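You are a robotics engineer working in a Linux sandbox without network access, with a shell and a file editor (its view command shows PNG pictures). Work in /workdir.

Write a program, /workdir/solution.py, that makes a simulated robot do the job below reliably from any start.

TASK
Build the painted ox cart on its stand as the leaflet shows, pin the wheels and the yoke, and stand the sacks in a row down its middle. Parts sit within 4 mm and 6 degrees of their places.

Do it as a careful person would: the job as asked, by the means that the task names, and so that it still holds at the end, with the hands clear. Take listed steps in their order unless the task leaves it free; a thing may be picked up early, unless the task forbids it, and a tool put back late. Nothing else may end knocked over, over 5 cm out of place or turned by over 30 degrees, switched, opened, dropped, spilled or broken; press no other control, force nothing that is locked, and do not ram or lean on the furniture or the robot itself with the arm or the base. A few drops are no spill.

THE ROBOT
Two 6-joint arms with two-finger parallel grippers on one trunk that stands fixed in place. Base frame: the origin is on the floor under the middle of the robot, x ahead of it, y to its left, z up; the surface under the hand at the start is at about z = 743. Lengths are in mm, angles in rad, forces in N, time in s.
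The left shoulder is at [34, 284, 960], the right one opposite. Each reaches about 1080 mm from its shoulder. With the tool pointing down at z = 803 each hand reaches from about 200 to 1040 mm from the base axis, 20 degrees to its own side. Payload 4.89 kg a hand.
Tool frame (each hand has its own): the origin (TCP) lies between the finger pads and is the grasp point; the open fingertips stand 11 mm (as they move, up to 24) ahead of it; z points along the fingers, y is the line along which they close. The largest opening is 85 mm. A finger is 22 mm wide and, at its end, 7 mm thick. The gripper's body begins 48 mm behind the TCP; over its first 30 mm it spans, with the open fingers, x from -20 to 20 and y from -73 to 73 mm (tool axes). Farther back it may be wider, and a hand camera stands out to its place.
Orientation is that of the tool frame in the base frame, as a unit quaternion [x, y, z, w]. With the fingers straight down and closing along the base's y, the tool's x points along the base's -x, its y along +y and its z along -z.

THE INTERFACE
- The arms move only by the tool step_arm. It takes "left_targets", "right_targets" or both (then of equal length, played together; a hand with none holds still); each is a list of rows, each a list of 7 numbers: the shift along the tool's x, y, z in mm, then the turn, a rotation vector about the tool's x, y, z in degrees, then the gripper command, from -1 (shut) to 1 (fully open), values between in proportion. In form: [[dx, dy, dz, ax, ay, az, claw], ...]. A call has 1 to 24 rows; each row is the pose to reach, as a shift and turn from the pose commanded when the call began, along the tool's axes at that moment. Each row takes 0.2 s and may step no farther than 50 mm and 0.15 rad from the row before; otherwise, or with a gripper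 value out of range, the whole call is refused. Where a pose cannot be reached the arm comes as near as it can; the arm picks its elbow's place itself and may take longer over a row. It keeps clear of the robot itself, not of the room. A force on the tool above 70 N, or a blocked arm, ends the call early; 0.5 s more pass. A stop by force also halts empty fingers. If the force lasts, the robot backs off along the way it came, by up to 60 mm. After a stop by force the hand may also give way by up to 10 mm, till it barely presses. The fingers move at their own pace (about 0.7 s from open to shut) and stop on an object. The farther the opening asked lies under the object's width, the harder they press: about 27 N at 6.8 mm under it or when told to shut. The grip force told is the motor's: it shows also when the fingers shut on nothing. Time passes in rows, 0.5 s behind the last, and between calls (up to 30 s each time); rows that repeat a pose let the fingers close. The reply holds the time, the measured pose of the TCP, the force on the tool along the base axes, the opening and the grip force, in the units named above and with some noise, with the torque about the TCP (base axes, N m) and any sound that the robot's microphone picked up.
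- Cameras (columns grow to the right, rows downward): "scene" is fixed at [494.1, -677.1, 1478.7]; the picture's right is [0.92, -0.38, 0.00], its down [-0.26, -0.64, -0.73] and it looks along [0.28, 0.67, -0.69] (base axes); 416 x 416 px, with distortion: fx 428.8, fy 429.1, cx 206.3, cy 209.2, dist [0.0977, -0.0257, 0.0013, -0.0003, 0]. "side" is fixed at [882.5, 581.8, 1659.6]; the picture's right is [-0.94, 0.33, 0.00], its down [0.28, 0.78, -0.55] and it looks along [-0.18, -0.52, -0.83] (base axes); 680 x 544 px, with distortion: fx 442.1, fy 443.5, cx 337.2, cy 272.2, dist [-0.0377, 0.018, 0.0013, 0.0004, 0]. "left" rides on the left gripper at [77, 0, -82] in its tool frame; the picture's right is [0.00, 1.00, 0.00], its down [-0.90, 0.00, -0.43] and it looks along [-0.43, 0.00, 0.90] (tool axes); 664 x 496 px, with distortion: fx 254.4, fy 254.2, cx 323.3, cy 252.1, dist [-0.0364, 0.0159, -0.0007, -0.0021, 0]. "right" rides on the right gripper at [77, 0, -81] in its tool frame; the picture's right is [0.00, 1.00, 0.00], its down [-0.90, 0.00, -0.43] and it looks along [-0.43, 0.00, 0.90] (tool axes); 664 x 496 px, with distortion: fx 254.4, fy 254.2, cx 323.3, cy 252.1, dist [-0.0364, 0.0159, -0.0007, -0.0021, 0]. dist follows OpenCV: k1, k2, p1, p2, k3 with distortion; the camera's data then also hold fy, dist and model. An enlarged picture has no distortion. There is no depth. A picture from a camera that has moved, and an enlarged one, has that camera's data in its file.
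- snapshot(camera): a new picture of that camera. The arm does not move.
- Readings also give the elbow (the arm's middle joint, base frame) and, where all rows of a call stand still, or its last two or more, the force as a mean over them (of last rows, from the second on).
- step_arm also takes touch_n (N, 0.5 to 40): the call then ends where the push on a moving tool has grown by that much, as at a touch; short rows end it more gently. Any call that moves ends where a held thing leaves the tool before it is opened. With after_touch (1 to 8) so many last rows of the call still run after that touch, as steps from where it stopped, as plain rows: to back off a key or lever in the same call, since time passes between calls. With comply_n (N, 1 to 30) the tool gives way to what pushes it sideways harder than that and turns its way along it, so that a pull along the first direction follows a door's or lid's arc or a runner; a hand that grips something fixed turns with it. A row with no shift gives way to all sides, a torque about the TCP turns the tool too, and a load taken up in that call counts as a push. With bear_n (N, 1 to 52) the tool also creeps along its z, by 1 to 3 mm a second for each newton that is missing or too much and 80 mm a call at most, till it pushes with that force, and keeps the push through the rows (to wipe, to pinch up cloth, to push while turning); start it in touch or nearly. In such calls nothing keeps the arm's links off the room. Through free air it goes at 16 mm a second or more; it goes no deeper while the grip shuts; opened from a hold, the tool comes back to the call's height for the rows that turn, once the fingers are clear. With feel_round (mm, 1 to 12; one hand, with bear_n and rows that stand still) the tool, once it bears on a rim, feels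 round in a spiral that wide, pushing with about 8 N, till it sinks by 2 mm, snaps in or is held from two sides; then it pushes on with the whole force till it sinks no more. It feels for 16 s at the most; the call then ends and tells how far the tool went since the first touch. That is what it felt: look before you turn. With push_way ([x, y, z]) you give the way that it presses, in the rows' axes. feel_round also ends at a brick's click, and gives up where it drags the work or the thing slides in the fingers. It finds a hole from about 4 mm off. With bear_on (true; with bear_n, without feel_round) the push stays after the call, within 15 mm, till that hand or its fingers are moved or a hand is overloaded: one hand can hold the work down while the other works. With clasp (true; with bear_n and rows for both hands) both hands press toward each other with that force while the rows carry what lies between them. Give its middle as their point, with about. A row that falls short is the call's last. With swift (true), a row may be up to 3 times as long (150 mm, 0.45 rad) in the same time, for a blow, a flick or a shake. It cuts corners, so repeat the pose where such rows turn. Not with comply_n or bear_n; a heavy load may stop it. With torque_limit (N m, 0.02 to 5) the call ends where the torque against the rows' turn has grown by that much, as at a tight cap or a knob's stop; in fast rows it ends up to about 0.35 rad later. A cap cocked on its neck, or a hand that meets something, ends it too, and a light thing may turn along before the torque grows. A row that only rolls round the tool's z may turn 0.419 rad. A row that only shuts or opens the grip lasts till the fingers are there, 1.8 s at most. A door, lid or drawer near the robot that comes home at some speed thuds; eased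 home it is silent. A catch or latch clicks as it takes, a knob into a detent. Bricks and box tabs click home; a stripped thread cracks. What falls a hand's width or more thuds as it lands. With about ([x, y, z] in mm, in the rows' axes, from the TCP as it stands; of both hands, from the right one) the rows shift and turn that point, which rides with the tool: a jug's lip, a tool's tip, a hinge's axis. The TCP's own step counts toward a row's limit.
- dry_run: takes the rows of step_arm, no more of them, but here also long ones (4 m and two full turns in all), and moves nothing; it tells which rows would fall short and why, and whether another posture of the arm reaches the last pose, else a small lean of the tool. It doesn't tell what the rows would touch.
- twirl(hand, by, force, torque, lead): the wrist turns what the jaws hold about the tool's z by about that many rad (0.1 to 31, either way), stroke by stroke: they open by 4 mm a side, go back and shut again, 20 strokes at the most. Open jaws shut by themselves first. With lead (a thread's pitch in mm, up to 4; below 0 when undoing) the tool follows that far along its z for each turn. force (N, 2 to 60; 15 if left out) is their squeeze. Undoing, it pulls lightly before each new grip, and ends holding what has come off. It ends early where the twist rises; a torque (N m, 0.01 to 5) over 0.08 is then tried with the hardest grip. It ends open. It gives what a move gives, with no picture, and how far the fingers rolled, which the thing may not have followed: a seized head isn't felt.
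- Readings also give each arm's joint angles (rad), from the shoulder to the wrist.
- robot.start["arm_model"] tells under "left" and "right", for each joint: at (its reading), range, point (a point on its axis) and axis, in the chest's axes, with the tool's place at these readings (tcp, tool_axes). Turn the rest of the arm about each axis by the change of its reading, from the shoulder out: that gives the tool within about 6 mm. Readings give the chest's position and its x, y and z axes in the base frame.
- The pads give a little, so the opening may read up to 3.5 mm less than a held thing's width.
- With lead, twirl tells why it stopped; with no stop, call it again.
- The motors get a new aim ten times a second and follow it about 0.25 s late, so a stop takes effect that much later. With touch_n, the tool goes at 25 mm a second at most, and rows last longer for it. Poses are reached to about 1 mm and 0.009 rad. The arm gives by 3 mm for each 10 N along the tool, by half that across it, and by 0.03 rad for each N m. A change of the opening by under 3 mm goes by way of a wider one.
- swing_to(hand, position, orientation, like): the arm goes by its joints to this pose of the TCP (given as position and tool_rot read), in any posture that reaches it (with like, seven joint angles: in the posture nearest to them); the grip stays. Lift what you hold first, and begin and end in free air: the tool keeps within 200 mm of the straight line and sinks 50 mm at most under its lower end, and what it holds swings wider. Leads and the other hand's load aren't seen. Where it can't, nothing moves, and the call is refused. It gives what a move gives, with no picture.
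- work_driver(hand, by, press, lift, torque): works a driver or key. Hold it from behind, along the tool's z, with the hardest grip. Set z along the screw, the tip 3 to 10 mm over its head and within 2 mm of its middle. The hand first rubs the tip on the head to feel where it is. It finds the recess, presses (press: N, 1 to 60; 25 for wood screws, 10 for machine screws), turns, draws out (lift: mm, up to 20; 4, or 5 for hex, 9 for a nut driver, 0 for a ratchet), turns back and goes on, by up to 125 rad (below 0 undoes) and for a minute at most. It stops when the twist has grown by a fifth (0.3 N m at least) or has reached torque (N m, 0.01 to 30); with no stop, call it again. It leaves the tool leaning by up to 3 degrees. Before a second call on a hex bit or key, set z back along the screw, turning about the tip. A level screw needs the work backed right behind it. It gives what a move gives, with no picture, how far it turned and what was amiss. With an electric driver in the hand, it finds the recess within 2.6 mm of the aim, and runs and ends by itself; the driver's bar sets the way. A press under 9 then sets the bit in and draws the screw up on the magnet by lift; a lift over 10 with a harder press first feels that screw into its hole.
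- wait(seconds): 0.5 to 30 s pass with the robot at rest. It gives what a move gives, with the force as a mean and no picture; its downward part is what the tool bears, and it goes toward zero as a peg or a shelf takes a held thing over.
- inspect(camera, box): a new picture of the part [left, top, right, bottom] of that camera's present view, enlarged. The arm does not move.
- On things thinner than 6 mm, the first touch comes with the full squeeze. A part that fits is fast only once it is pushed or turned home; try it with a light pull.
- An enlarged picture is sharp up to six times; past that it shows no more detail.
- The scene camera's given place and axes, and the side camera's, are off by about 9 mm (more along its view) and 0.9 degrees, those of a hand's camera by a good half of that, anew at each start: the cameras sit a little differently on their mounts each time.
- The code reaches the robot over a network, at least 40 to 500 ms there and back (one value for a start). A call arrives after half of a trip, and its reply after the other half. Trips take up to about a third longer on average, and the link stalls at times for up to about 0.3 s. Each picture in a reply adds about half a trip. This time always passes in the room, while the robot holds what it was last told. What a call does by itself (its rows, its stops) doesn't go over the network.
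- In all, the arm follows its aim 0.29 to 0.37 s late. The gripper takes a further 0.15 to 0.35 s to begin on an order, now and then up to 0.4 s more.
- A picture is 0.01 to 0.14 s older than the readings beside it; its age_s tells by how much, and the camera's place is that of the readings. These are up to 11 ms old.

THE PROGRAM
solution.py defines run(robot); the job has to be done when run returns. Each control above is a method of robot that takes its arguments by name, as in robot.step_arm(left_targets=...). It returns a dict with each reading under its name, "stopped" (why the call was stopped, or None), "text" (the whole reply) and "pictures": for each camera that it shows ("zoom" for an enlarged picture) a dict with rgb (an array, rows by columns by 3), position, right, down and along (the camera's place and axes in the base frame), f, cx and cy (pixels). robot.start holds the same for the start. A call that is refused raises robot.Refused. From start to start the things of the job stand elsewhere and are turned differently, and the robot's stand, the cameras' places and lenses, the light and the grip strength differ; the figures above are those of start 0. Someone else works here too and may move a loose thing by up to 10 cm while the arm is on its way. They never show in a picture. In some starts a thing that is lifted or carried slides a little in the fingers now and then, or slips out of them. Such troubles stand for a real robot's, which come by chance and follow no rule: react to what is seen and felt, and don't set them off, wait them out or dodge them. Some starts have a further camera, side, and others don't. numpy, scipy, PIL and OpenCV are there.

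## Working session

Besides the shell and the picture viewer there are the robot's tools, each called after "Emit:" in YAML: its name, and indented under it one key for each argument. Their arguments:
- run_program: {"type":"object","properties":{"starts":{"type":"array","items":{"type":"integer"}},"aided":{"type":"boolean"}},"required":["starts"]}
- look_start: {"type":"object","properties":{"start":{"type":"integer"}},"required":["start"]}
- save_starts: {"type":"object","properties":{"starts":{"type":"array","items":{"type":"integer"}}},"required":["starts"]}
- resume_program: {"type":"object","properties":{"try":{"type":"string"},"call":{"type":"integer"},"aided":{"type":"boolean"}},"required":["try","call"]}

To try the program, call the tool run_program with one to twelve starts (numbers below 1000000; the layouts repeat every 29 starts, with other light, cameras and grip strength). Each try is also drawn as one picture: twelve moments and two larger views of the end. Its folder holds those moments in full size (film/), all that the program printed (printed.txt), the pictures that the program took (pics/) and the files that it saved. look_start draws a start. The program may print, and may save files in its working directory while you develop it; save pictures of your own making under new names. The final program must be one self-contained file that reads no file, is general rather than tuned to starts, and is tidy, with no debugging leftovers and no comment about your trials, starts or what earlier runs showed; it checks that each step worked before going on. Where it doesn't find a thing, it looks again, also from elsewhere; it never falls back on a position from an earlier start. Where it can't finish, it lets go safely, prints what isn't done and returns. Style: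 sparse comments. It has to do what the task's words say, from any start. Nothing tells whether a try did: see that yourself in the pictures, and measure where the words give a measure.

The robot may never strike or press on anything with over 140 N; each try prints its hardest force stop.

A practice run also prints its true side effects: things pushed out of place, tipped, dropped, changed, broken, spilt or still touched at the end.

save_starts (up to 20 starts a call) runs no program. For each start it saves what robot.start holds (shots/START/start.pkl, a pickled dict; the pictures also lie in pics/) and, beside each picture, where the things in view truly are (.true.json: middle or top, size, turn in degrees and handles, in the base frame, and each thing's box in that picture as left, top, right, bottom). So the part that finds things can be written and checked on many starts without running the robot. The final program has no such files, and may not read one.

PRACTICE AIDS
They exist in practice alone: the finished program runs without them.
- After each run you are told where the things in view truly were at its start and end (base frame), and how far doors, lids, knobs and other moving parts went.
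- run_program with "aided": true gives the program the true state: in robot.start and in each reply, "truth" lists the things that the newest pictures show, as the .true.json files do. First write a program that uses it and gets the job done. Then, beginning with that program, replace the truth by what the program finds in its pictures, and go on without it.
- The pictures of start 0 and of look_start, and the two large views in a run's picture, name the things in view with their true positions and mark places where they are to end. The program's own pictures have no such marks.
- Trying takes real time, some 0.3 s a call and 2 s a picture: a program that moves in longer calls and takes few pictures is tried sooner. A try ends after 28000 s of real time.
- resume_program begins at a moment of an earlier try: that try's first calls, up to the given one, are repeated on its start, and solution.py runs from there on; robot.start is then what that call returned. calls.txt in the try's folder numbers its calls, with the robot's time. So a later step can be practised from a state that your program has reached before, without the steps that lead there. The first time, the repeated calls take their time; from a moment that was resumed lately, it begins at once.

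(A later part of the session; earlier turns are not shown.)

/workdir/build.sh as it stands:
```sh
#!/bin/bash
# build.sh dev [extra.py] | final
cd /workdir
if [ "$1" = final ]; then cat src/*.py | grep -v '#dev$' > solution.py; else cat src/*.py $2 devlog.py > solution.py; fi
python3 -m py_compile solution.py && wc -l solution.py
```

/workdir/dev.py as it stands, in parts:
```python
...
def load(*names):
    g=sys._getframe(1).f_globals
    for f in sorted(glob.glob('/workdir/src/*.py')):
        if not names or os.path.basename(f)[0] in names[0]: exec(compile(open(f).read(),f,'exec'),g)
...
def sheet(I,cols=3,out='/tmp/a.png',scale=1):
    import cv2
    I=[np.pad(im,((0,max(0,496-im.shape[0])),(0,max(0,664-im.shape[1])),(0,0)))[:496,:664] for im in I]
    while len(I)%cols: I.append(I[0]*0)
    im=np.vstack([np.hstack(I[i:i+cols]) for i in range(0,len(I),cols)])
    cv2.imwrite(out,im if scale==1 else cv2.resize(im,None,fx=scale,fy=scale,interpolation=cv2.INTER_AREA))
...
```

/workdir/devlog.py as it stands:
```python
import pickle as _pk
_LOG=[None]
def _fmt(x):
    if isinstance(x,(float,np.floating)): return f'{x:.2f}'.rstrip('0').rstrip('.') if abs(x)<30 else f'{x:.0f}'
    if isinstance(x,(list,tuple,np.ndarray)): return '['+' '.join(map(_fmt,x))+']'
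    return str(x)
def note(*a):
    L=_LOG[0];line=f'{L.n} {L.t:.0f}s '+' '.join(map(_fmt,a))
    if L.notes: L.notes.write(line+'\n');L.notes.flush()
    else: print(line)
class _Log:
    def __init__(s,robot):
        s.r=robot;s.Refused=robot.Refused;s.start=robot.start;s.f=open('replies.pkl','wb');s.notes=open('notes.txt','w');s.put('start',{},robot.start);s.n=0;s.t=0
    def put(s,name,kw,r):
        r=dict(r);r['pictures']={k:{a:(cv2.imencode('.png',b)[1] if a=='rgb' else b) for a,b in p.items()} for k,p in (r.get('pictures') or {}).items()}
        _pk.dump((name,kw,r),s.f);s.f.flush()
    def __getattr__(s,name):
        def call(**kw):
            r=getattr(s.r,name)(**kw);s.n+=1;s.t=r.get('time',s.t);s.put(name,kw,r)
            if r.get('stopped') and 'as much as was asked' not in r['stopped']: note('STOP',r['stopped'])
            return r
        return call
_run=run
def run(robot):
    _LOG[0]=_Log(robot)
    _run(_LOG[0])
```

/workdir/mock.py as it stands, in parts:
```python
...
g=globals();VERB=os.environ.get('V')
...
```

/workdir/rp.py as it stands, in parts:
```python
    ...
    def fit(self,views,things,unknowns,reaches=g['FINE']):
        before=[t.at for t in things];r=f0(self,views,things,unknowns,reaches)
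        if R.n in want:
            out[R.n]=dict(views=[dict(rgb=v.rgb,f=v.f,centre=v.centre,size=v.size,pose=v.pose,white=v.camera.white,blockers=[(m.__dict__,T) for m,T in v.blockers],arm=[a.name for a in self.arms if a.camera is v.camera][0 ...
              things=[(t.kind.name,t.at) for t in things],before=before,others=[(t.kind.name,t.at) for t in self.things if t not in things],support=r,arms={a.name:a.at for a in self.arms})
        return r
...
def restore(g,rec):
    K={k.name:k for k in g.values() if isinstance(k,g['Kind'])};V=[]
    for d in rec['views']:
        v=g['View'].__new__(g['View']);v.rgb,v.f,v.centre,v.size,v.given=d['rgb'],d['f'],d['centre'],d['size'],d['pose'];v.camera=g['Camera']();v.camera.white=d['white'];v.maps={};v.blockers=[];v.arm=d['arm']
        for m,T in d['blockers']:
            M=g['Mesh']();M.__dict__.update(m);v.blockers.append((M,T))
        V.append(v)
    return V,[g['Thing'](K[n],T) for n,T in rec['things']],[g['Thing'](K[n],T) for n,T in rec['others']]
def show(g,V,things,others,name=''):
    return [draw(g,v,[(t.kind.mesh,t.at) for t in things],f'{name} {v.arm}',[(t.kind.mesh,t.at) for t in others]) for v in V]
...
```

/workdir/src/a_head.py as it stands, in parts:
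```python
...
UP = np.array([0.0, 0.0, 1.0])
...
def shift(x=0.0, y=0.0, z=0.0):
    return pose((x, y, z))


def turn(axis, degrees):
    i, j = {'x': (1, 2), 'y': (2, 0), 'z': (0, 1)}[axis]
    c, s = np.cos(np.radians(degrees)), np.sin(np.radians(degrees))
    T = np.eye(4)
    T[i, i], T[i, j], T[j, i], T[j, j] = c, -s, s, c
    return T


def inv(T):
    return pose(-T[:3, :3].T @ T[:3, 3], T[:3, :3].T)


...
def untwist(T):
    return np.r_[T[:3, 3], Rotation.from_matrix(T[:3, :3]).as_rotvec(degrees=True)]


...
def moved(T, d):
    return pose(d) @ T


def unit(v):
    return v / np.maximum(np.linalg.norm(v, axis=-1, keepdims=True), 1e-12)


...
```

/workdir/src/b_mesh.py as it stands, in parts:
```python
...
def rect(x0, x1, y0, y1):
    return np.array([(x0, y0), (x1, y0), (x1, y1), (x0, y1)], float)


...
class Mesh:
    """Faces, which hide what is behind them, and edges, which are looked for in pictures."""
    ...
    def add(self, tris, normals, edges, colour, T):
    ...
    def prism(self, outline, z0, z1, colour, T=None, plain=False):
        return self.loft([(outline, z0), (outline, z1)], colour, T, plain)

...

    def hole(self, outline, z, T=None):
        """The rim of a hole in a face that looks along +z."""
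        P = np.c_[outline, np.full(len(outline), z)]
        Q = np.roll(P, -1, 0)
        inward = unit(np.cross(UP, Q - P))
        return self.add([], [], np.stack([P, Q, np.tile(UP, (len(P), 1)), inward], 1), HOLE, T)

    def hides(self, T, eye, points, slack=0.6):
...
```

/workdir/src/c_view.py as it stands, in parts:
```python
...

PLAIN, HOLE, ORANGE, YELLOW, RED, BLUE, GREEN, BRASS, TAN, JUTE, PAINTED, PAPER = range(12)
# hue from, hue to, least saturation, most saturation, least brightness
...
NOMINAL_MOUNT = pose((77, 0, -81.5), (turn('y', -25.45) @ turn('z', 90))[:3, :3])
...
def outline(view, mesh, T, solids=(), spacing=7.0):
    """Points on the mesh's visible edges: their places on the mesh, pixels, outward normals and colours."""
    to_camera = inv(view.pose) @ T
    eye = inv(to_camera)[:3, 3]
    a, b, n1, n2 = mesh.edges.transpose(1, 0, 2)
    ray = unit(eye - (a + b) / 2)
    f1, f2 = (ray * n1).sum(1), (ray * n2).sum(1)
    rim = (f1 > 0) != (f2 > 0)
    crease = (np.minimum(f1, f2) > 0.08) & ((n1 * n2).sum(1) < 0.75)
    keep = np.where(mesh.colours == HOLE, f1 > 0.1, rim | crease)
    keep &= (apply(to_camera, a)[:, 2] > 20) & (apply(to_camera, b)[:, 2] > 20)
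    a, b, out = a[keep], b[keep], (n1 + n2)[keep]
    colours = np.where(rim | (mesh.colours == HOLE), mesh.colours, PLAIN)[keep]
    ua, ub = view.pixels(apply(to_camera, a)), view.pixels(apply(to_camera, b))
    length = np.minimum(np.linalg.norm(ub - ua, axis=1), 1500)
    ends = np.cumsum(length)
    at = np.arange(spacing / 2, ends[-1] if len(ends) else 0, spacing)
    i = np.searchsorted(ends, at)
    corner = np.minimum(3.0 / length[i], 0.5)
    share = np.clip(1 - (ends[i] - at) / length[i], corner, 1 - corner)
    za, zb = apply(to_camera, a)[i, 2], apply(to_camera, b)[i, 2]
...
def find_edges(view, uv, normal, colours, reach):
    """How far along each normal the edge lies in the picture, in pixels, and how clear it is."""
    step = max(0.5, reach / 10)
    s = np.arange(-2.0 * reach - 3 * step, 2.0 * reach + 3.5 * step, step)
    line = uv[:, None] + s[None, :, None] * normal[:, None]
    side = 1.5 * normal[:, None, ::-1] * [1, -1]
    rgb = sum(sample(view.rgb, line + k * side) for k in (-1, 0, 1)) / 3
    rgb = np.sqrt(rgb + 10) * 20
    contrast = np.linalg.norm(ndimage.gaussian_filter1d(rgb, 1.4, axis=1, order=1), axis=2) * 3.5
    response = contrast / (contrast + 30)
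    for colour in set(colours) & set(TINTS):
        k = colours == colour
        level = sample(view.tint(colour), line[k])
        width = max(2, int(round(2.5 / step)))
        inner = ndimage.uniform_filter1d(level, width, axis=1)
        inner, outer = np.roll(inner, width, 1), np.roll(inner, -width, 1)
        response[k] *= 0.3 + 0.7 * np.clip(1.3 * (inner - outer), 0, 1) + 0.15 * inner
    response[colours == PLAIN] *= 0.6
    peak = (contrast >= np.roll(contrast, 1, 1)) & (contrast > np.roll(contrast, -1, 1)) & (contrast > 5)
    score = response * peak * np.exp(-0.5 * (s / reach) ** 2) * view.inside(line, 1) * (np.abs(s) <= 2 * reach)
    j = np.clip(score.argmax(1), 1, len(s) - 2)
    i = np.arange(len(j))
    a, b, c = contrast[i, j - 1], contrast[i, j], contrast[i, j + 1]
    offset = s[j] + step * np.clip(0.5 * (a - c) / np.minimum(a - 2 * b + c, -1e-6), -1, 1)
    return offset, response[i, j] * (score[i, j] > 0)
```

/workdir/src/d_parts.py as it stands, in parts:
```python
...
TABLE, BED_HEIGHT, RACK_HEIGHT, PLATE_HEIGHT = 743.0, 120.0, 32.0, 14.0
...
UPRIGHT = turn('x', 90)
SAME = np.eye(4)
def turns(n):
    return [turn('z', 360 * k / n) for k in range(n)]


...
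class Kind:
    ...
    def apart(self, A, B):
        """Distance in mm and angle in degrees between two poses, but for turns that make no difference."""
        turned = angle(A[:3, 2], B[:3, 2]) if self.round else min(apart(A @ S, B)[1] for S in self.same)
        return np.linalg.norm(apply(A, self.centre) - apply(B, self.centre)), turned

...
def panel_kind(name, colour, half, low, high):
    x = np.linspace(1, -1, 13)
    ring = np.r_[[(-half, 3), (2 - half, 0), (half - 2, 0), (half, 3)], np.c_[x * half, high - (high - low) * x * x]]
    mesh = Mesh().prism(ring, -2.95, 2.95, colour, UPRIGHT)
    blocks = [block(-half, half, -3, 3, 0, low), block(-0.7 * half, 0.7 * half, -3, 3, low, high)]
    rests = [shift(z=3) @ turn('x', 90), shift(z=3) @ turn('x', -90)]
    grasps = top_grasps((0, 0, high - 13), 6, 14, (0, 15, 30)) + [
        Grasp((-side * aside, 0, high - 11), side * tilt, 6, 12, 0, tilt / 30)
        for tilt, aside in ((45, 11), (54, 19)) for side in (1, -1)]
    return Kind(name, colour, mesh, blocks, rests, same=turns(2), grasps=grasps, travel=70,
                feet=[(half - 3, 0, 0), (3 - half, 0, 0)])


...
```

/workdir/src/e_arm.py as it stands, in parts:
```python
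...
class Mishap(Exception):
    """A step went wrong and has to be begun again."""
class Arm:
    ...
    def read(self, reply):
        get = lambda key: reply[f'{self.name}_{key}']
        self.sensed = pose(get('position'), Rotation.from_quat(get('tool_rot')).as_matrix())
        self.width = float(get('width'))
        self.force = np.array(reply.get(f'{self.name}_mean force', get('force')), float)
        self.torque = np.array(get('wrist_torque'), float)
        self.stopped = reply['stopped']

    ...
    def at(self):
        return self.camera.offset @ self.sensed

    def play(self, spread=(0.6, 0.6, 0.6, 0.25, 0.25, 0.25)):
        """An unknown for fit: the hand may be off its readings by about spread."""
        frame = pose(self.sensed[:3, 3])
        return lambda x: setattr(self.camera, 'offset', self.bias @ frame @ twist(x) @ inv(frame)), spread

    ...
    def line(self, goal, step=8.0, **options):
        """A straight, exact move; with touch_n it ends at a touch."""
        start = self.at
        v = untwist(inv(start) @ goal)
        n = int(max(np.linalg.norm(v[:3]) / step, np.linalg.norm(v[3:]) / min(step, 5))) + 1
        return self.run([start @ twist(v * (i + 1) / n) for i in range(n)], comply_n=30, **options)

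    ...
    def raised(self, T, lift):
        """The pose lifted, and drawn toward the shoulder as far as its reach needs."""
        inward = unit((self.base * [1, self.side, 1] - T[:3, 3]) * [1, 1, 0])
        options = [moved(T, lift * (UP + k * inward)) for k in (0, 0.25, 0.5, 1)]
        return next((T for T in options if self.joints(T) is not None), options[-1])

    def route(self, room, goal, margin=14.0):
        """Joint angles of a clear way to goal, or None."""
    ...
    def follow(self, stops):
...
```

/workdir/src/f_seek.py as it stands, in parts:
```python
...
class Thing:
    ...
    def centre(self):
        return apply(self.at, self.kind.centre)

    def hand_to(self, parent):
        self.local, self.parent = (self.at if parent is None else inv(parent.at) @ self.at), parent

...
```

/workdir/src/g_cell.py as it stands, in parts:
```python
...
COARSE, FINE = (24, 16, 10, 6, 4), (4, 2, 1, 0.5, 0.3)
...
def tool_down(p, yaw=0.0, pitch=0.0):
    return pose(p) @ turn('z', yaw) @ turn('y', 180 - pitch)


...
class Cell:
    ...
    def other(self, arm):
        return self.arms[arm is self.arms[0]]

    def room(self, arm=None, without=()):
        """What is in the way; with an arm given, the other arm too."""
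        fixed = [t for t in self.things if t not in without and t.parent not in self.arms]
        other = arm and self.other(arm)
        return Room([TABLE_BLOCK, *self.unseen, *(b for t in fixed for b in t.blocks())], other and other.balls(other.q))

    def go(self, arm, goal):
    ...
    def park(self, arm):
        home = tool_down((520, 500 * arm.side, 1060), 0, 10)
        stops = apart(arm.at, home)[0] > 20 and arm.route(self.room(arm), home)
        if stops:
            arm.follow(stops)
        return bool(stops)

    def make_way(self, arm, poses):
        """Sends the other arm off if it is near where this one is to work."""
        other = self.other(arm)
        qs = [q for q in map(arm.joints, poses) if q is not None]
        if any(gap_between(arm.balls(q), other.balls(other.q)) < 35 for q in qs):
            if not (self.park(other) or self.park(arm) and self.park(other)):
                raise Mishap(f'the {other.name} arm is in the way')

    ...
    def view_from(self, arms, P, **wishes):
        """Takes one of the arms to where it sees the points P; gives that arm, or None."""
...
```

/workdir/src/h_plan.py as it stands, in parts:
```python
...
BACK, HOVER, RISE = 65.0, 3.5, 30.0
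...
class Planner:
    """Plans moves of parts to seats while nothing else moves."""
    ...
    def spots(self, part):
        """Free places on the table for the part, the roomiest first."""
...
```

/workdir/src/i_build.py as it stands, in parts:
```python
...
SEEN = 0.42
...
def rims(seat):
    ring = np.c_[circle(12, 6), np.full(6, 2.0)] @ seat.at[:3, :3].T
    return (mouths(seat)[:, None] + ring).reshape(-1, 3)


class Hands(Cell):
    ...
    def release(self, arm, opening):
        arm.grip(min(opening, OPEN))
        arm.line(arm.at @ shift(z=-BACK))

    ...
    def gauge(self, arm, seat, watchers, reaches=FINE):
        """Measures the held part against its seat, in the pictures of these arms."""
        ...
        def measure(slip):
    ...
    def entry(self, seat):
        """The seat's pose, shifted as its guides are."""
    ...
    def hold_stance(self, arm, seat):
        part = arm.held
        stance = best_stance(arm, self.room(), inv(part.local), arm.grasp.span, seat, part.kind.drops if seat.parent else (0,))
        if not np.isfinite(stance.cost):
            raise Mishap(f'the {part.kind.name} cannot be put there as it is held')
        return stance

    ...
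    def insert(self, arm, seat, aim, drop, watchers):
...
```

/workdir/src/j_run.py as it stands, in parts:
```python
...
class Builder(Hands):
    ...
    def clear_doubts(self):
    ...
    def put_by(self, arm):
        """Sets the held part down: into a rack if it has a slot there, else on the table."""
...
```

View /tmp/a.png

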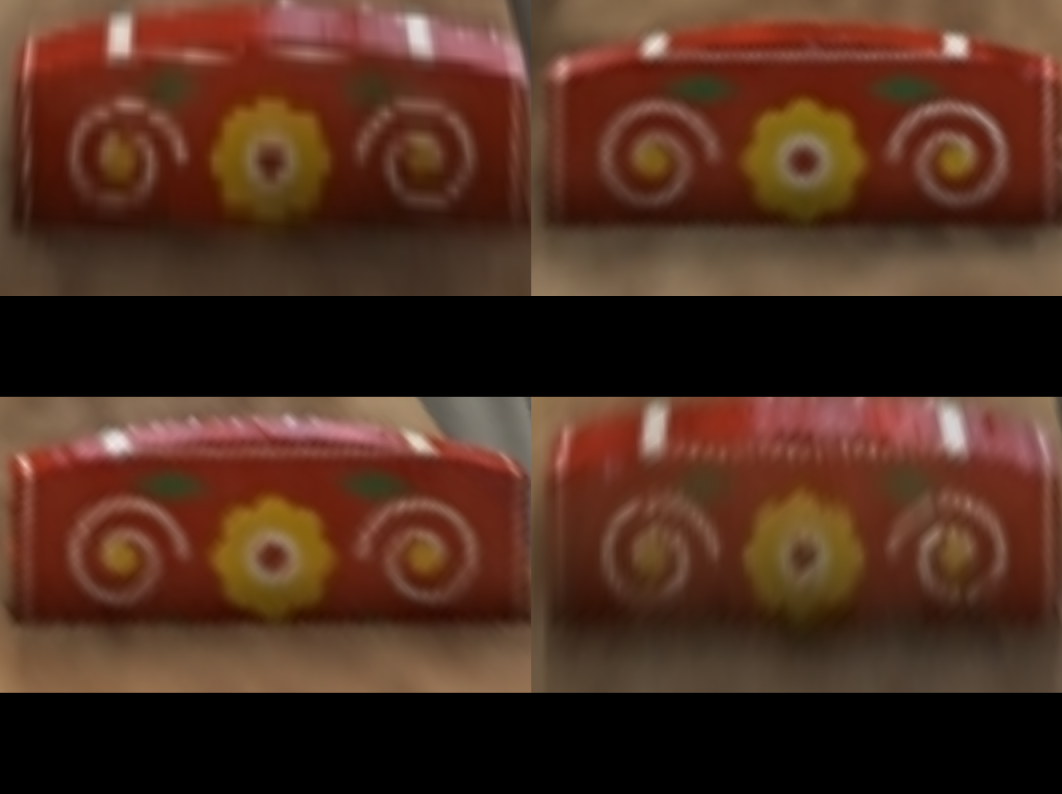

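```bash
cd /workdir && python3 - <<'E'
def sub(f,a,b,n=1):
    s=open('src/'+f).read();assert s.count(a)>=1,(f,a);assert n!=1 or s.count(a)==1,(f,a,s.count(a));open('src/'+f,'w').write(s.replace(a,b))
open('ed.py','w').write('''def sub(f,a,b,n=1):
    import glob
    f=glob.glob('/workdir/src/'+f+'_*.py')[0]
    s=open(f).read();assert s.count(a)>=1,(f,a);assert n!=1 or s.count(a)==1,(f,a,s.count(a));open(f,'w').write(s.replace(a,b))
''')
from ed import sub
sub('b','''    def hole(self, outline, z, T=None):
        """The rim of a hole in a face that looks along +z."""
        P = np.c_[outline, np.full(len(outline), z)]
        Q = np.roll(P, -1, 0)
        inward = unit(np.cross(UP, Q - P))
        return self.add([], [], np.stack([P, Q, np.tile(UP, (len(P), 1)), inward], 1), HOLE, T)
''','''    def mark(self, path, z, colour, T=None):
        """A path on a face that looks along +z."""
        P = np.c_[path, np.full(len(path), z)]
        inward = unit(np.cross(UP, P[1:] - P[:-1]))
        return self.add([], [], np.stack([P[:-1], P[1:], np.tile(UP, (len(inward), 1)), inward], 1), colour, T)

    def hole(self, ring, z, T=None):
        return self.mark(np.r_[ring, ring[:1]], z, HOLE, T)
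''')
sub('c','PLAIN, HOLE, ORANGE, YELLOW, RED, BLUE, GREEN, BRASS, TAN, JUTE, PAINTED, PAPER = range(12)','PLAIN, HOLE, LINE, ORANGE, YELLOW, RED, BLUE, GREEN, BRASS, TAN, JUTE, PAINTED, PAPER = range(13)')
sub('c','''    keep = np.where(mesh.colours == HOLE, f1 > 0.1, rim | crease)
''','''    mark = np.isin(mesh.colours, (HOLE, LINE))
    keep = np.where(mark, f1 > 0.1, rim | crease)
    keep &= (mesh.colours != LINE) | (f1 * view.f > 0.7 * np.linalg.norm(eye))
''')
sub('c',"np.where(rim | (mesh.colours == HOLE), mesh.colours, PLAIN)","np.where(rim | mark, mesh.colours, PLAIN)")
sub('c','''    s = np.arange(-2.0 * reach - 3 * step, 2.0 * reach + 3.5 * step, step)
''','''    half = np.ceil(2 * reach / step + max(3, 6 / step))
    s = step * np.arange(-half, half + 1)
''')
sub('c','''    contrast = np.linalg.norm(ndimage.gaussian_filter1d(rgb, 1.4, axis=1, order=1), axis=2) * 3.5
''','''    drawn = colours == LINE
    bare = ndimage.grey_opening(rgb, (1, int(max(3, 9 / step)), 1)) if drawn.any() else rgb
    contrast = np.linalg.norm(ndimage.gaussian_filter1d(bare, 1.4, axis=1, order=1), axis=2) * 3.5
    contrast[drawn] = ndimage.gaussian_filter1d((rgb - bare)[drawn, :, 1], max(1.4, 1.5 / step), axis=1) * 1.5
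''')
sub('d','''    mesh = Mesh().prism(ring, -2.95, 2.95, colour, UPRIGHT)
''','''    mesh = Mesh().prism(ring, -2.95, 2.95, colour, UPRIGHT)
    for T in turns(2):
        mesh.mark(np.roll(rect(3.7 - half, half - 3.7, 3.65, low), 1, 0), 2.95, LINE, T @ UPRIGHT)
''')
E
cat > /tmp/s1.py <<'E'
from rp import *
load()
out=pickle.load(open('/tmp/fits.pkl','rb'))
I=[]
for n in (143,175):
    V,T,O=restore(globals(),out[n])
    t=T[0];s0=t.at
    print(fit(V,T,[t.play((3,3,3,3,3,3))],O,FINE),untwist(inv(s0)@t.at))
    print(fit(V,T,[t.play((3,3,3,3,3,3))],O,FINE),untwist(inv(s0)@t.at))
    I+=show(globals(),V,T,O)
sheet([I[1],I[3]],2)
E
./py /tmp/s1.py
```

```text
[np.float64(0.8158242846292163), np.float64(0.8776290893554688), np.float64(0.7513883516385957), np.float64(0.8435195328353288)] [-1.44 -0.91 -1.81 -0.98  2.23 -0.45]
[np.float64(0.8276689857434315), np.float64(0.8776290893554688), np.float64(0.7513883516385957), np.float64(0.8430098244732288)] [-1.99 -1.12 -1.52 -1.15  2.54 -0.38]
[np.float64(0.7920390063931483), np.float64(0.8312538146972657), np.float64(0.6932528858453455), np.float64(0.8161860947624896)] [-1.39 -1.01 -2.72 -1.    2.21 -0.53]
[np.float64(0.7932680130004883), np.float64(0.8312538146972657), np.float64(0.6932528858453455), np.float64(0.8161860947624896)] [-1.44 -1.02 -2.72 -1.02  2.27 -0.53]
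```

View /tmp/a.png

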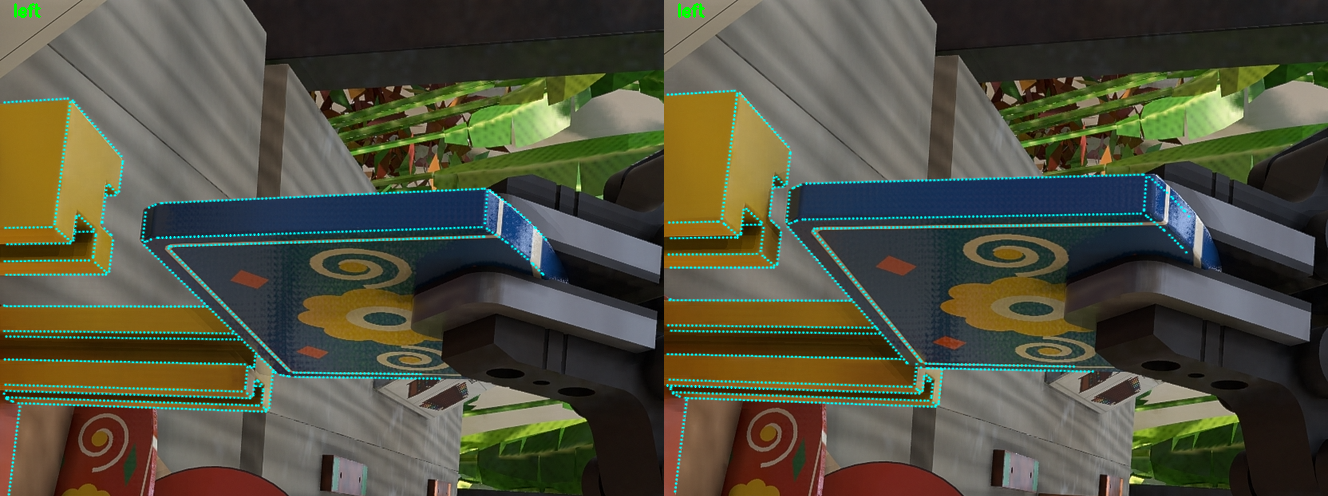

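```bash
cd /workdir && python3 - <<'E'
from ed import sub
sub('e',"self.held = self.grasp = None","self.held = self.grasp = self.hold = None")
sub('i',"arm.held, arm.grasp = part, grasp\n","arm.held, arm.grasp, arm.hold = part, grasp, part.local\n")
sub('i','''        start, before = part.local, (holder.local, [g.local for g in guides])
''','''        start, before = arm.hold, (holder.local, [g.local for g in guides])
''')
sub('i','''        support = measure(SAME)
        if support[0] < SEEN + 0.1:
            slips = [shift(x, 0, z) @ turn('y', a) for x, z in ((0, 0), (0, 8), (8, 0), (-8, 0)) for a in (0, 15, -15, 35, -35)]
            support = measure(max(slips, key=lambda slip: measure(slip)[0]))
''','''        support = measure(SAME)
        if support[0] < 0.68 and len(views) > 1:
            slips = [shift(x, 0, z) @ turn('y', a) for x, z in ((0, 0), (0, 8), (8, 0), (-8, 0)) for a in (0, 15, -15, 35, -35)]
            support = measure(max(slips, key=lambda slip: measure(slip)[0] + 0.08 * (slip is slips[0])))
''')
sub('i','''            raise Mishap(f'the {part.kind.name} is not seen in the hand')
''','''            raise Mishap(f'the {part.kind.name} is not seen in the hand')
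        if np.any(np.array(part.kind.apart(start, part.local)) > (2.5, 4)):
            arm.hold = part.local
''')
sub('i','''        stance = self.hold_stance(arm, seat)
        aim = lambda height, probe=SAME: moved(self.entry(seat), out * height) @ probe @ stance.spin @ inv(part.local)
        path = lambda: [arm.raised(aim(travel + HOVER), RISE), aim(travel + HOVER), aim(0), aim(0) @ shift(z=-BACK)]
        self.make_way(arm, path())
        self.go(arm, path()[0])
        watchers = [arm]
        if seat.parent:
            planned = part.local
            self.gauge(arm, seat, watchers, (7, *FINE))
            if np.any(np.array(apart(planned, part.local)) > (2.5, 4)):
                stance = self.hold_stance(arm, seat)
                self.make_way(arm, path())
                self.go(arm, path()[0])
            watcher = self.view_from([self.other(arm)], rims(seat), without=[part], beside=path(),
                                     across=[(aim(travel) @ NOMINAL_MOUNT)[:3, 3]])
            watchers += [watcher] if watcher else []
        try:
            self.insert(arm, seat, aim, stance.drop, watchers)
        except Mishap:
''','''        aim = lambda height, probe=SAME: moved(self.entry(seat), out * height) @ probe @ stance.spin @ inv(part.local)
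        watchers = [arm]
        for _ in range(3):
            planned, stance = arm.hold, self.hold_stance(arm, seat)
            path = [arm.raised(aim(travel + HOVER), RISE), aim(travel + HOVER), aim(0), aim(0) @ shift(z=-BACK)]
            self.make_way(arm, path)
            self.go(arm, path[0])
            if seat.parent:
                watchers = [arm] + self.watch(arm, seat, path)
                self.gauge(arm, seat, watchers, (7, *FINE))
            if arm.hold is planned:
                break
        try:
            if seat.parent:
                self.insert(arm, seat, aim, stance.drop, watchers)
            else:
                arm.line(aim(-2), 4, touch_n=4)
        except Mishap:
''')
sub('i','''    def put(self, arm, seat):
''','''    def watch(self, arm, seat, path):
        """Brings the other arm to where it sees what this one's own camera can't tell."""
        P = rims(seat)
        eyes = [(path[1] @ NOMINAL_MOUNT)[:3, 3]]
        if len(seat.kind.feet) > 1:
            eyes = [P.mean(0) + 200 * seat.at[:3, k] for k in (0, 0, 2)]
        watcher = self.view_from([self.other(arm)], P, without=[arm.held], beside=path, across=eyes)
        return [watcher] if watcher else []

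    def put(self, arm, seat):
''')
sub('i','''        for attempt in range(12 if seat.parent else 1):
            if seat.parent and attempt in (0, 1, 6):
                self.gauge(arm, seat, watchers)
            probe = SAME
            if attempt not in (0, 1, 6):
''','''        for attempt in range(9):
            probe = SAME
            if attempt in (0, 1, 5):
                self.gauge(arm, seat, watchers)
            else:
''')
sub('i',"if short < drop + (1.5 if seat.parent else 5):","if short < drop + 1.5:")
sub('i',"        chance = np.random.default_rng(len(self.things) + int(abs(arm.force[0]) * 100))\n","")
sub('i',"x, a, b = chance.normal(size=3)","x, a, b = self.chance.normal(size=3)")
sub('g',"        self.things, self.stand = [], None\n","        self.things, self.stand = [], None\n        self.chance, self.variety = np.random.default_rng(0), 0.0\n")
sub('g',"            for roll in (0, 90, 180, 270):\n","            cost += self.variety * self.chance.random()\n            for roll in (0, 90, 180, 270):\n")
sub('j','''            try:
                self.clear_doubts()
''','''            self.variety = min(1.5 * fails, 4)
            try:
                self.clear_doubts()
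''')
sub('j','''    def finish(self):
        for arm in self.arms:
            for _ in range(2):
                try:
                    if arm.held and arm.width > 2:
                        self.put_by(arm)
                except Mishap as mishap:
                    print(f'Trying again: {mishap}.')
        for arm in self.arms + self.arms[:1]:
            self.park(arm)
''','''    def let_go(self, arm):
        """Lowers the held part onto a free place by feel, however it lies in the hand."""
        for spot, yaw in itertools.product(list(Planner(self).spots(arm.held))[::8], (0, 90, -90)):
            stops = arm.route(self.room(arm), tool_down((*spot.centre[:2], TABLE + 200), yaw))
            if stops:
                arm.follow(stops)
                arm.line(moved(arm.at, -175 * UP), 5, touch_n=4)
                self.release(arm, arm.width + 25)
                arm.held.hand_to(None)
                arm.held = None
                return

    def finish(self):
        for arm, means in itertools.product(self.arms, (self.put_by, self.let_go)):
            try:
                if arm.held and arm.width > 2:
                    means(arm)
            except Mishap as mishap:
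                print(f'Trying again: {mishap}.')
        for arm in self.arms + self.arms[:1]:
            self.park(arm)
''')
E
./build.sh dev; cat mock.py | head -60; cat runs/011*/calls.txt | sed -n '1,3p;125,135p' | cut -c1-150
```

```text
2030 solution.py
"""kinematic mock: no pictures, perfect perception; exercises planning and control flow"""
from dev import *; load()
g=globals();VERB=os.environ.get('V')
def note(*a):
    if VERB or a[0] in('draw nearer',): print('   ',*[np.round(x,1) if isinstance(x,(float,np.ndarray)) else x for x in a])
class Robot:
    class Refused(Exception): pass
    def __init__(s,n):
        s.start=pickle.load(open(f'shots/{n}/start.pkl','rb'));s.r={k:v for k,v in s.start.items() if k!='pictures'};s.t=0;s.calls=0;s.pics=0
    def step_arm(s,**kw):
        h='left' if 'left_targets' in kw else 'right';rows=kw[h+'_targets'];T0=pose(s.r[h+'_position'],Rotation.from_quat(s.r[h+'_tool_rot']).as_matrix());prev=T0
        assert 1<=len(rows)<=24
        for r in rows:
            T=T0@twist(r[:6]);d,a=apart(prev,T);prev=T
            if d>50 or a>8.59: raise s.Refused(f'row {d} {a}')
            s.t+=max(.2,d/25 if 'touch_n' in kw else 0)
            arm=B.arms[h=='right']
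            if arm.joints(T,.06) is None: print('   unreachable row',h,T[:3,3],T[:3,2])
        s.t+=1;s.calls+=1;s.r[h+'_position']=T[:3,3];s.r[h+'_tool_rot']=Rotation.from_matrix(T[:3,:3]).as_quat();w=(rows[-1][6]+1)*42.5
        s.r[h+'_width']=w if w>0 else s.w
        return dict(s.r)
    def wait(s,seconds): return dict(s.r)
class V:
    def __init__(s,arm): s.pose=arm.at@NOMINAL_MOUNT
def look(self,arm,P=None,margin=0): self.robot.pics+=1;self.robot.t+=.5;return V(arm)
def survey(self):
    self.sweep();self.things=truth_things(g,N);self.stand=self.things[0];self.unseen=[]
    if N in LF: [t for t in self.things if t.kind is LEAFLET][0].local=shift(*LF[N][:2],743)@turn('z',LF[N][2])
    for _ in range(2):
        sp=list(Planner(self).spots(Thing(SACK)));self.things.append(sp[-1])
LF={0:(994,48,2),1:(1007,8,2),2:(1011,-108,1),3:(968,56,5),5:(953,-43,3),7:(1015,76,1),11:(998,112,5),12:(1004,-81,-1),20:(1014,-44,-2),21:(1016,-3,-1),18:(1015,0,0),26:(1015,0,0)}
Cell.look=look;Cell.survey=survey;Cell.fit=lambda self,views,things,*a:[.8]*len(things)
_ex=Builder.examine
def examine(self,part):
    self.search=lambda kind,*a:[Thing(kind,kind.squared(part.at))];_ex(self,part)
Builder.examine=examine
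_sz=Hands.seize
def seize(self,part,arm,grasp,st): self.robot.w=grasp.width;self.robot.n=getattr(self.robot,'n',0)+1;_sz(self,part,arm,grasp,st)
Hands.seize=seize
_in=Builder.__init__
def init(self,r): global B;B=self;_in(self,r)
Builder.__init__=init
if __name__=='__main__':
  for N in map(int,sys.argv[1:]):
    R=Robot(N);t0=time.time();print(N,end=' ');run(R);print(f'   robot {R.t:.0f}s calls {R.calls} pics {R.pics} picks {R.n} cpu {time.time()-t0:.0f}s',flush=True)
1 3.2 s step_arm
2 5.1 s step_arm
3 5.2 s snapshot
125 278.5 s step_arm
126 280.0 s step_arm
127 282.5 s step_arm
128 282.6 s inspect
129 282.8 s inspect
130 288.1 s step_arm
131 288.2 s inspect
132 289.6 s step_arm
133 292.9 s step_arm
134 294.4 s step_arm
135 296.0 s step_arm
```

Emit:
run_program:
  starts: [0]

```text
start 0: the program ran to its end; ended at 1377 s after 604 calls; force stops 2, the hardest at 84 N; side effects: cart sack2 on the floor; picture: runs/012_start0/film.png
truly, at the start (base frame, mm): cart stand middle [795.0, 16.0, 803.0], turned -98.0 degrees; painted wheel middle [822.0, 320.0, 816.0], turned -2.0 degrees; brass pin middle [551.0, -50.0, 749.0], turned 172.0 degrees; cart side middle [815.0, 218.0, 791.0], turned -3.0 degrees; cart gate middle [720.0, 267.0, 794.0], turned -93.0 degrees; painted wheel middle [830.0, -349.0, 816.0], turned 158.0 degrees; brass pin middle [702.0, -261.0, 770.0], turned -111.0 degrees; cart side middle [866.0, -253.0, 791.0], turned -21.0 degrees; cart gate middle [758.0, -260.0, 794.0], turned -111.0 degrees; grooved stake middle [671.0, 345.0, 801.0], turned -93.0 degrees; grooved stake middle [664.0, 195.0, 801.0], turned -93.0 degrees; grooved stake middle [737.0, -171.0, 801.0], turned 69.0 degrees; grooved stake middle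 [682.0, -311.0, 801.0], turned 69.0 degrees; ox yoke middle [864.0, 436.0, 756.0], turned 6.0 degrees; brass pin middle [722.0, 407.0, 749.0], turned 59.0 degrees; little coffee sack middle [594.0, -163.0, 784.0], turned -52.0 degrees
truly, at the end (base frame, mm): cart stand middle [594.0, -235.0, 803.0], turned -90.0 degrees; painted wheel middle [649.0, -159.0, 827.0], turned -180.0 degrees; brass pin middle [649.0, -330.0, 829.0], turned 159.0 degrees; cart side middle [648.0, -187.0, 893.0], turned 1.0 degrees; cart gate middle [579.0, -235.0, 896.0], turned 91.0 degrees; painted wheel middle [649.0, -310.0, 828.0], turned -180.0 degrees; brass pin middle [470.0, -235.0, 848.0], turned -24.0 degrees; cart side middle [650.0, -283.0, 893.0], turned 0.0 degrees; cart gate middle [719.0, -235.0, 896.0], turned 90.0 degrees; grooved stake middle [579.0, -187.0, 889.0], turned -90.0 degrees; grooved stake middle [719.0, -186.0, 889.0], turned -180.0 degrees; grooved stake middle [579.0, -283.0, 889.0], turned 0.0 degrees; grooved stake middle [719.0, -283.0, 889.0], turned 90.0 degrees; ox yoke middle [469.0, -235.0, 848.0], turned -90.0 degrees; brass pin middle [649.0, -138.0, 829.0], turned -3.0 degrees; little coffee sack middle [753.0, 460.0, 784.0], turned 18.0 degrees
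Trying again: right arm: stopped in row 3 (right hand): the held thing left the tool; the commanded pose is now the measured one.
Trying again: the stand is not where it was.
Trying again: the stand is not where it was.
Trying again: the stand is not where it was.
Trying again: the stand is not where it was.
Trying again: the stand is not where it was.
Trying again: the stand is not where it was.
Trying again: the stand is not where it was.
Trying again: the stand is not where it was.
Trying again: the stand is not where it was.
Trying again: the stand is not where it was.
Trying again: right arm: stopped in row 4 (right hand): the force on the tool passed its limit at 80 N (the readings are from after the stop); the commanded pose is now the measured one.
Trying again: left arm: stopped in row 18 (left hand): the force on the tool passed its limit at 84 N (the readings are from after the stop); the commanded pose is now the measured one.
Not done: sack, sack, sack
```

```bash
cd /workdir; grep -v -e 'sight' -e ' grip ' runs/012*/notes.txt | cut -c1-190 | tail -n +24 | head -150
```

```text
133 279s confirm [0.86 0.81] [0.1 0.22 -0.04 0.06 -0.11 0.09]
133 279s == gate right 3.6 [756 -260 789] -> [918 -3.43 891] z [-0.26 -0.66 -0.71] [0.1 0.7 -0.71] 6 6 0
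145 308s gauge 2 [0.87 0.84 0.76 0.84] in hand [-0.58 0.26 -0.77 -0.07 -0.16 -0.26] holder [0.12 0.02 -0.01]
148 310s gauge 2 [0.82 0.83 0.86 0.81] in hand [-0.65 0.56 -1.18 0.03 -0.18 -0.17] holder [0.32 -0 -0.02]
154 321s insert 0 off [-0.12 0.75 -0.72 -0.25 0.04 -0.27] short 0.78 True then [-0.08 0.26 0 -0.07 -0.06 -0.08] [1.1 -0.4 0.6] [-0.02 0.04 0.03]
158 325s confirm [0.74 0.95] [-0.69 -0.16 0.49 0.17 0.18 0.15]
158 325s == gate left 0.92 [720 267 789] -> [780 16.5 891] z [-0 -0 -1] [0 -0 -1] 6 6 0
171 360s gauge 2 [0.93 0.86 0.73 0.62] in hand [-1.23 0.23 -1.24 -0.05 -0.14 0.07] holder [-0.59 -0.09 0.03]
174 363s gauge 2 [0.83 0.8 0.71 0.58] in hand [-1.59 -0.19 -0.2 -0.17 -0.1 -0.31] holder [0.07 -0.12 -0]
180 373s insert 0 off [0.32 -0.08 0.04 0.24 -0.02 0.03] short 0.44 False then [0.66 -0.33 0 0.24 -0.02 0.03] [0 -0.5 2.1] [-0.01 0.03 0.05]
184 377s confirm [0.73 0.86] [-0.16 1.53 0.61 0.49 0.03 -0.17]
184 377s == side left 1.03 [814 218 786] -> [856 54 888] z [0.26 -0.01 -0.97] [0.26 -0.04 -0.97] 6 6 0
196 407s gauge 2 [0.6 0.85 0.81 0.83] in hand [0.78 -0.17 -0.49 -0.63 0.11 -0.24] holder [-0.84 0.09 -0.08]
199 413s gauge 2 [0.62 0.81 0.8 0.86] in hand [1.21 -0.43 -0.18 0.04 0.01 -0.25] holder [-0.03 0.21 0.01]
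205 426s insert 0 off [-0.1 0.57 -1.01 -0.14 0.27 -0.3] short -0.41 False then [0.4 0.17 0 -0.12 -0.09 -0.31] [0.5 0.2 2.3] [-0.03 -0.14 0.02]
209 430s confirm [0.65 0.9] [0.18 -0.14 -0.01 -0.3 -0.15 -0.68]
209 430s == side right 1.1 [864 -254 786] -> [842 -41 888] z [0.24 -0.09 -0.97] [0.26 -0.04 -0.97] 6 6 0
224 467s gauge 2 [0.59 0.88 0.86 0.68] in hand [0.87 -0.3 -0.77 -0.96 -0.07 0.26] holder [-0.82 0.52 0.04]
227 473s gauge 2 [0.53 0.88 0.85 0.69] in hand [0.69 -0.28 -0.85 0.26 -0.15 -0.26] holder [-0.19 -0.21 0.04]
233 487s insert 0 off [0.31 0.17 0.36 -0.05 -0.19 0.01] short -0.15 False then [0.37 -0.44 0.01 -0.05 -0.19 0.01] [0.5 0.3 3.4] [0.01 -0.01 -0.01]
237 491s confirm [0.61 0.87] [-0.22 -0.27 0.26 -0.05 -0.06 -0.19]
237 491s == wheel left 1.51 [821 312 816] -> [858 74 828] z [-0.04 -0.82 -0.57] [-0.12 -0.81 -0.57] 6 6 0
250 521s gauge 2 [0.72 0.74] in hand [1.63 0.25 2.81 0.05 -1.55 -0.03] holder [0.14 0.11 -0.1]
253 524s gauge 2 [0.8 0.79] in hand [1.6 0.27 2.92 0.01 -1.69 -0.01] holder [-0.12 0 0.01]
258 532s insert 0 off [-0.14 0.12 0.94 0.25 -0.14 -0.24] short 0.82 False then [0.17 -0.17 -0.04 0.29 0.13 -0] [-1.1 3.1 -4.2] [0.05 -0.01 -0.04]
262 537s confirm [0.82 0.76] [0.77 -0 0.53 -0.07 0.24 0]
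262 537s == wheel right 1.58 [832 -343 816] -> [839 -60 828] z [0.3 0.76 -0.57] [0.12 0.81 -0.57] 6 6 0
271 557s STOP stopped in row 3 (right hand): the held thing left the tool; the commanded pose is now the measured one
271 557s mishap
276 569s looked for wheel [[828 -351 780] [0.01 -0 1] [-4.39 -7.61 -101]]
276 569s == wheel right 1.9 [828 -351 780] -> [839 -60 828] z [0.55 -0.12 -0.82] [0.12 0.81 -0.57] 6 6 0
289 602s gauge 2 [0.77 0.77] in hand [1.2 0.2 2.29 -0.44 -2.35 0.31] holder [0.46 0.14 -0.06]
292 605s gauge 2 [0.86 0.81] in hand [1.13 0.23 2.05 -0.17 -1.95 0.12] holder [0.12 -0.1 -0.02]
297 614s insert 0 off [-0.1 -0.04 0.75 -0.38 -0.18 0.21] short 0.31 True then [-0.06 0.38 0.05 -0.38 -0.18 0.21] [-0.7 -0.2 -0.7] [-0.02 0.01 -0.01]
301 618s confirm [0.85 0.78] [0.27 0.19 0.69 -0.13 -0.07 0]
301 618s == pin left 6.82 [733 399 750] -> [863 102 843] z [-0.5 0.3 -0.82] [-0.12 -0.81 -0.57] 6 6 5
314 650s gauge 2 [0.7 0.72] in hand [0.51 -0.39 1.35 -0.01 -0.82 0.01] holder [-0.89 -0.62 0.02]
317 652s gauge 2 [0.81 0.83] in hand [0.78 -0.29 1.06 -0.01 -0.61 0.01] holder [0.24 0.12 0.03]
322 659s insert 0 off [0.99 -0.14 0.27 0.06 0.04 -0.14] short 5.28 False then [0.14 0.57 -0.04 0.12 0.11 -0.11] [0.3 1.8 0.1] [0.01 -0.01 0.03]
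326 663s confirm [0.82 0.84] [0.09 0.08 0.1 0.27 -1.66 0]
326 663s == pin right 6.45 [552 -38 749] -> [835 -88 843] z [-0.09 -0.7 -0.7] [0.1 0.7 -0.71] 6 6 5
339 700s gauge 2 [0.82 0.68] in hand [1.07 0.9 -1.53 -0.4 -0.51 0.4] holder [-1.06 0.57 -0.03]
342 702s gauge 2 [0.71 0.73] in hand [0.38 0.93 -2.12 -0.31 -0.42 0.31] holder [-0.06 -0.11 0]
347 710s insert 0 off [0.65 -0.23 -0.07 -0.2 0.07 -0.03] short 4.75 False then [0.04 -0.39 -0.05 -0.13 0.15 -0] [-1.7 -2.7 1.3] [-0.06 0.03 0.02]
351 714s confirm [0.74 0.69] [0.49 -1.7 0.54 -0.07 4.79 0]
351 714s == yoke left 2.45 [862 435 757] -> [670 34 850] z [0.26 0.03 -0.97] [-0.04 -0.26 -0.97] 6 6 0
365 748s gauge 2 [0.69 0.75] in hand [-1.05 -0.32 -0.59 -0.07 -0.31 -0] holder [0.98 -0.99 -0.11]
368 750s gauge 2 [0.68 0.82] in hand [-1.33 -0.41 -0.54 -0.1 -0.03 0.2] holder [-0.01 -0.37 -0.03]
373 759s insert 0 off [0.48 -0.73 0.28 0.34 0.15 0.34] short 0.24 True then [0.04 -0.61 0.04 0.34 0.15 0.34] [0.3 -0.4 0.5] [0 0.01 0.01]
377 763s confirm [0.71 0.81] [-0.17 0.97 0.09 0.1 -0.04 0.19]
377 763s == pin right 2.89 [701 -262 784] -> [671 33 861] z [0 0 -1] [0 -0 -1] 6 6 0
389 791s gauge 2 [0.78 0.84 0.74] in hand [-0.09 0.71 1.34 -0.24 -0.08 -0] holder [-0.68 1.06 0.17]
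392 794s gauge 2 [0.62 0.84 0.82] in hand [-0.13 0.48 1.44 -0.21 -0.38 -0] holder [-0.15 0.17 0.03]
397 804s insert 0 off [0.61 -0.44 -1.06 0.09 0.28 0.07] short 0.24 True then [0.69 -0.36 -0 0.02 0.19 0.07] [0.5 0.5 0.8] [0.01 0.01 0.02]
401 808s confirm [0.73 0.79] [-0.39 0.35 0.27 0.58 -0.48 0]
401 808s == sack left 2.08 [594 -164 772] -> [890 1.67 892] z [0.29 -0.41 -0.87] [0.49 -0.07 -0.87] 6 6 0
414 841s gauge 2 [0.72 0] in hand [1.84 -0.73 -0.41 -0.28 -0.23 0.16] holder [0 0 0]
414 841s mishap
427 876s gauge 2 [0.7 0] in hand [1.82 -0.93 -0.71 -0.2 -0.15 0.12] holder [0 0 0]
427 876s mishap
445 928s looked for sack [[752 459 772] [0 0 1] [-1.81 -0.81 -0.02]]
445 928s == sack left 2.03 [606 -232 772] -> [891 -0 892] z [0.4 -0.3 -0.87] [0.49 -0.07 -0.87] 6 6 0
458 958s gauge 2 [0.7 0] in hand [1.5 -0.72 0.83 -0.07 -0.56 0.04] holder [0 0 0]
458 958s mishap
473 1000s gauge 2 [0.71 0] in hand [2.51 -0.28 3.46 0.14 -0.4 -0.08] holder [0 0 0]
473 1000s mishap
485 1029s gauge 2 [0.69 0] in hand [2.99 -0.74 4.14 0.17 -0.83 -0.1] holder [0 0 0]
485 1029s mishap
505 1094s looked for sack [[594 -242 772] [0 0 1] [-0.63 -1.67 0]]
505 1094s == sack left 2.04 [594 -242 772] -> [890 0.19 892] z [0.38 -0.33 -0.87] [0.49 -0.07 -0.87] 6 6 0
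519 1127s gauge 2 [0.57 0] in hand [-0.74 -0.69 0.16 -0.29 -0.64 0.17] holder [0 0 0]
519 1127s mishap
533 1172s gauge 2 [0.72 0] in hand [0.43 -0.92 0.73 -0 -0.98 0] holder [0 0 0]
533 1172s mishap
544 1211s gauge 2 [0.64 0] in hand [-0.11 -0.91 0.95 -0.13 -0.99 0.08] holder [0 0 0]
544 1211s mishap
566 1276s looked for sack [[595 -241 772] [-0 0 1] [0.57 -1.49 0.26]]
566 1276s == sack left 2.03 [595 -241 772] -> [891 -0.11 892] z [0.38 -0.33 -0.86] [0.49 -0.07 -0.87] 6 6 0
578 1302s gauge 2 [0.6 0] in hand [1.62 0.05 -1.13 -0.05 -0.12 0.03] holder [0 0 0]
578 1302s mishap
593 1349s gauge 2 [0.7 0] in hand [1.59 -0.59 -0.8 -0.06 -0.16 0.03] holder [0 0 0]
593 1349s mishap
598 1359s STOP stopped in row 4 (right hand): the force on the tool passed its limit at 80 N (the readings are from after the stop); the commanded pose is now the measured one
598 1359s mishap
600 1368s STOP stopped in row 18 (left hand): the force on the tool passed its limit at 84 N (the readings are from after the stop); the commanded pose is now the measured one
```

```bash
cd /workdir; ls runs | tail -3; ls runs/012*/film; grep -n -e 'sight sack' -e ' grip ' runs/012*/notes.txt | tail -14 | cut -c1-170
```

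```text
010_start7
011_start0
012_start0
00_0s.png
01_38s.png
02_107s.png
03_155s.png
04_219s.png
05_304s.png
06_478s.png
07_671s.png
08_829s.png
09_980s.png
10_1211s.png
11_1377s.png
70:268 552s grip 27.7 [0.38 -0.05 -0.18 0.04 0.08 -0.03] [-0.35 -0.76 0.32]
76:281 581s grip 27.7 [-1.03 -0.49 -2.32 0.17 0.21 -0.11] [-0.44 0.19 4.07]
83:307 635s grip 12.7 [-0.58 0.02 0.08 -0.27 0.05 -0.15] [0.08 -0.1 0.1]
90:332 681s grip 12.2 [-0.36 0.74 -0.01 0.23 0.2 -0.45] [0.22 -0.02 0.18]
97:357 728s grip 18 [-0.88 0.32 0.06 0.18 -0.38 -0.13] [0.01 0.07 -0.13]
104:382 775s grip 12.3 [0.09 -0.26 -0.87 -0.1 0.47 -0.06] [-0.06 0.58 0.26]
110:405 821s sight sack [0.56] [0.53 0.2 0 -0 -0.01 0.03]
111:408 828s grip 40 [-0.42 -0.19 -0.79 -0.06 -0.03 -0.07] [0.12 -0.09 0.31]
118:448 939s sight sack [0.55] [0.27 0.47 0.04 0.02 0.04 0.28]
119:451 946s grip 39 [-0.38 -0.46 -0.94 -0.23 0.19 -0.06] [-0.02 0 1.6]
128:509 1107s sight sack [0.57] [0.14 -0.03 0.03 0.05 -0.02 -0.53]
129:512 1114s grip 39 [0.59 0.35 -0.04 0.29 0.31 0.38] [-0.09 0.13 0.6]
138:568 1282s sight sack [0.57] [-0.1 -0.11 0.02 -0.02 -0.01 1.46]
139:571 1288s grip 39 [-0.57 0.08 -0.14 0.09 0.09 -0.43] [-0.36 -0.23 -0.16]
```

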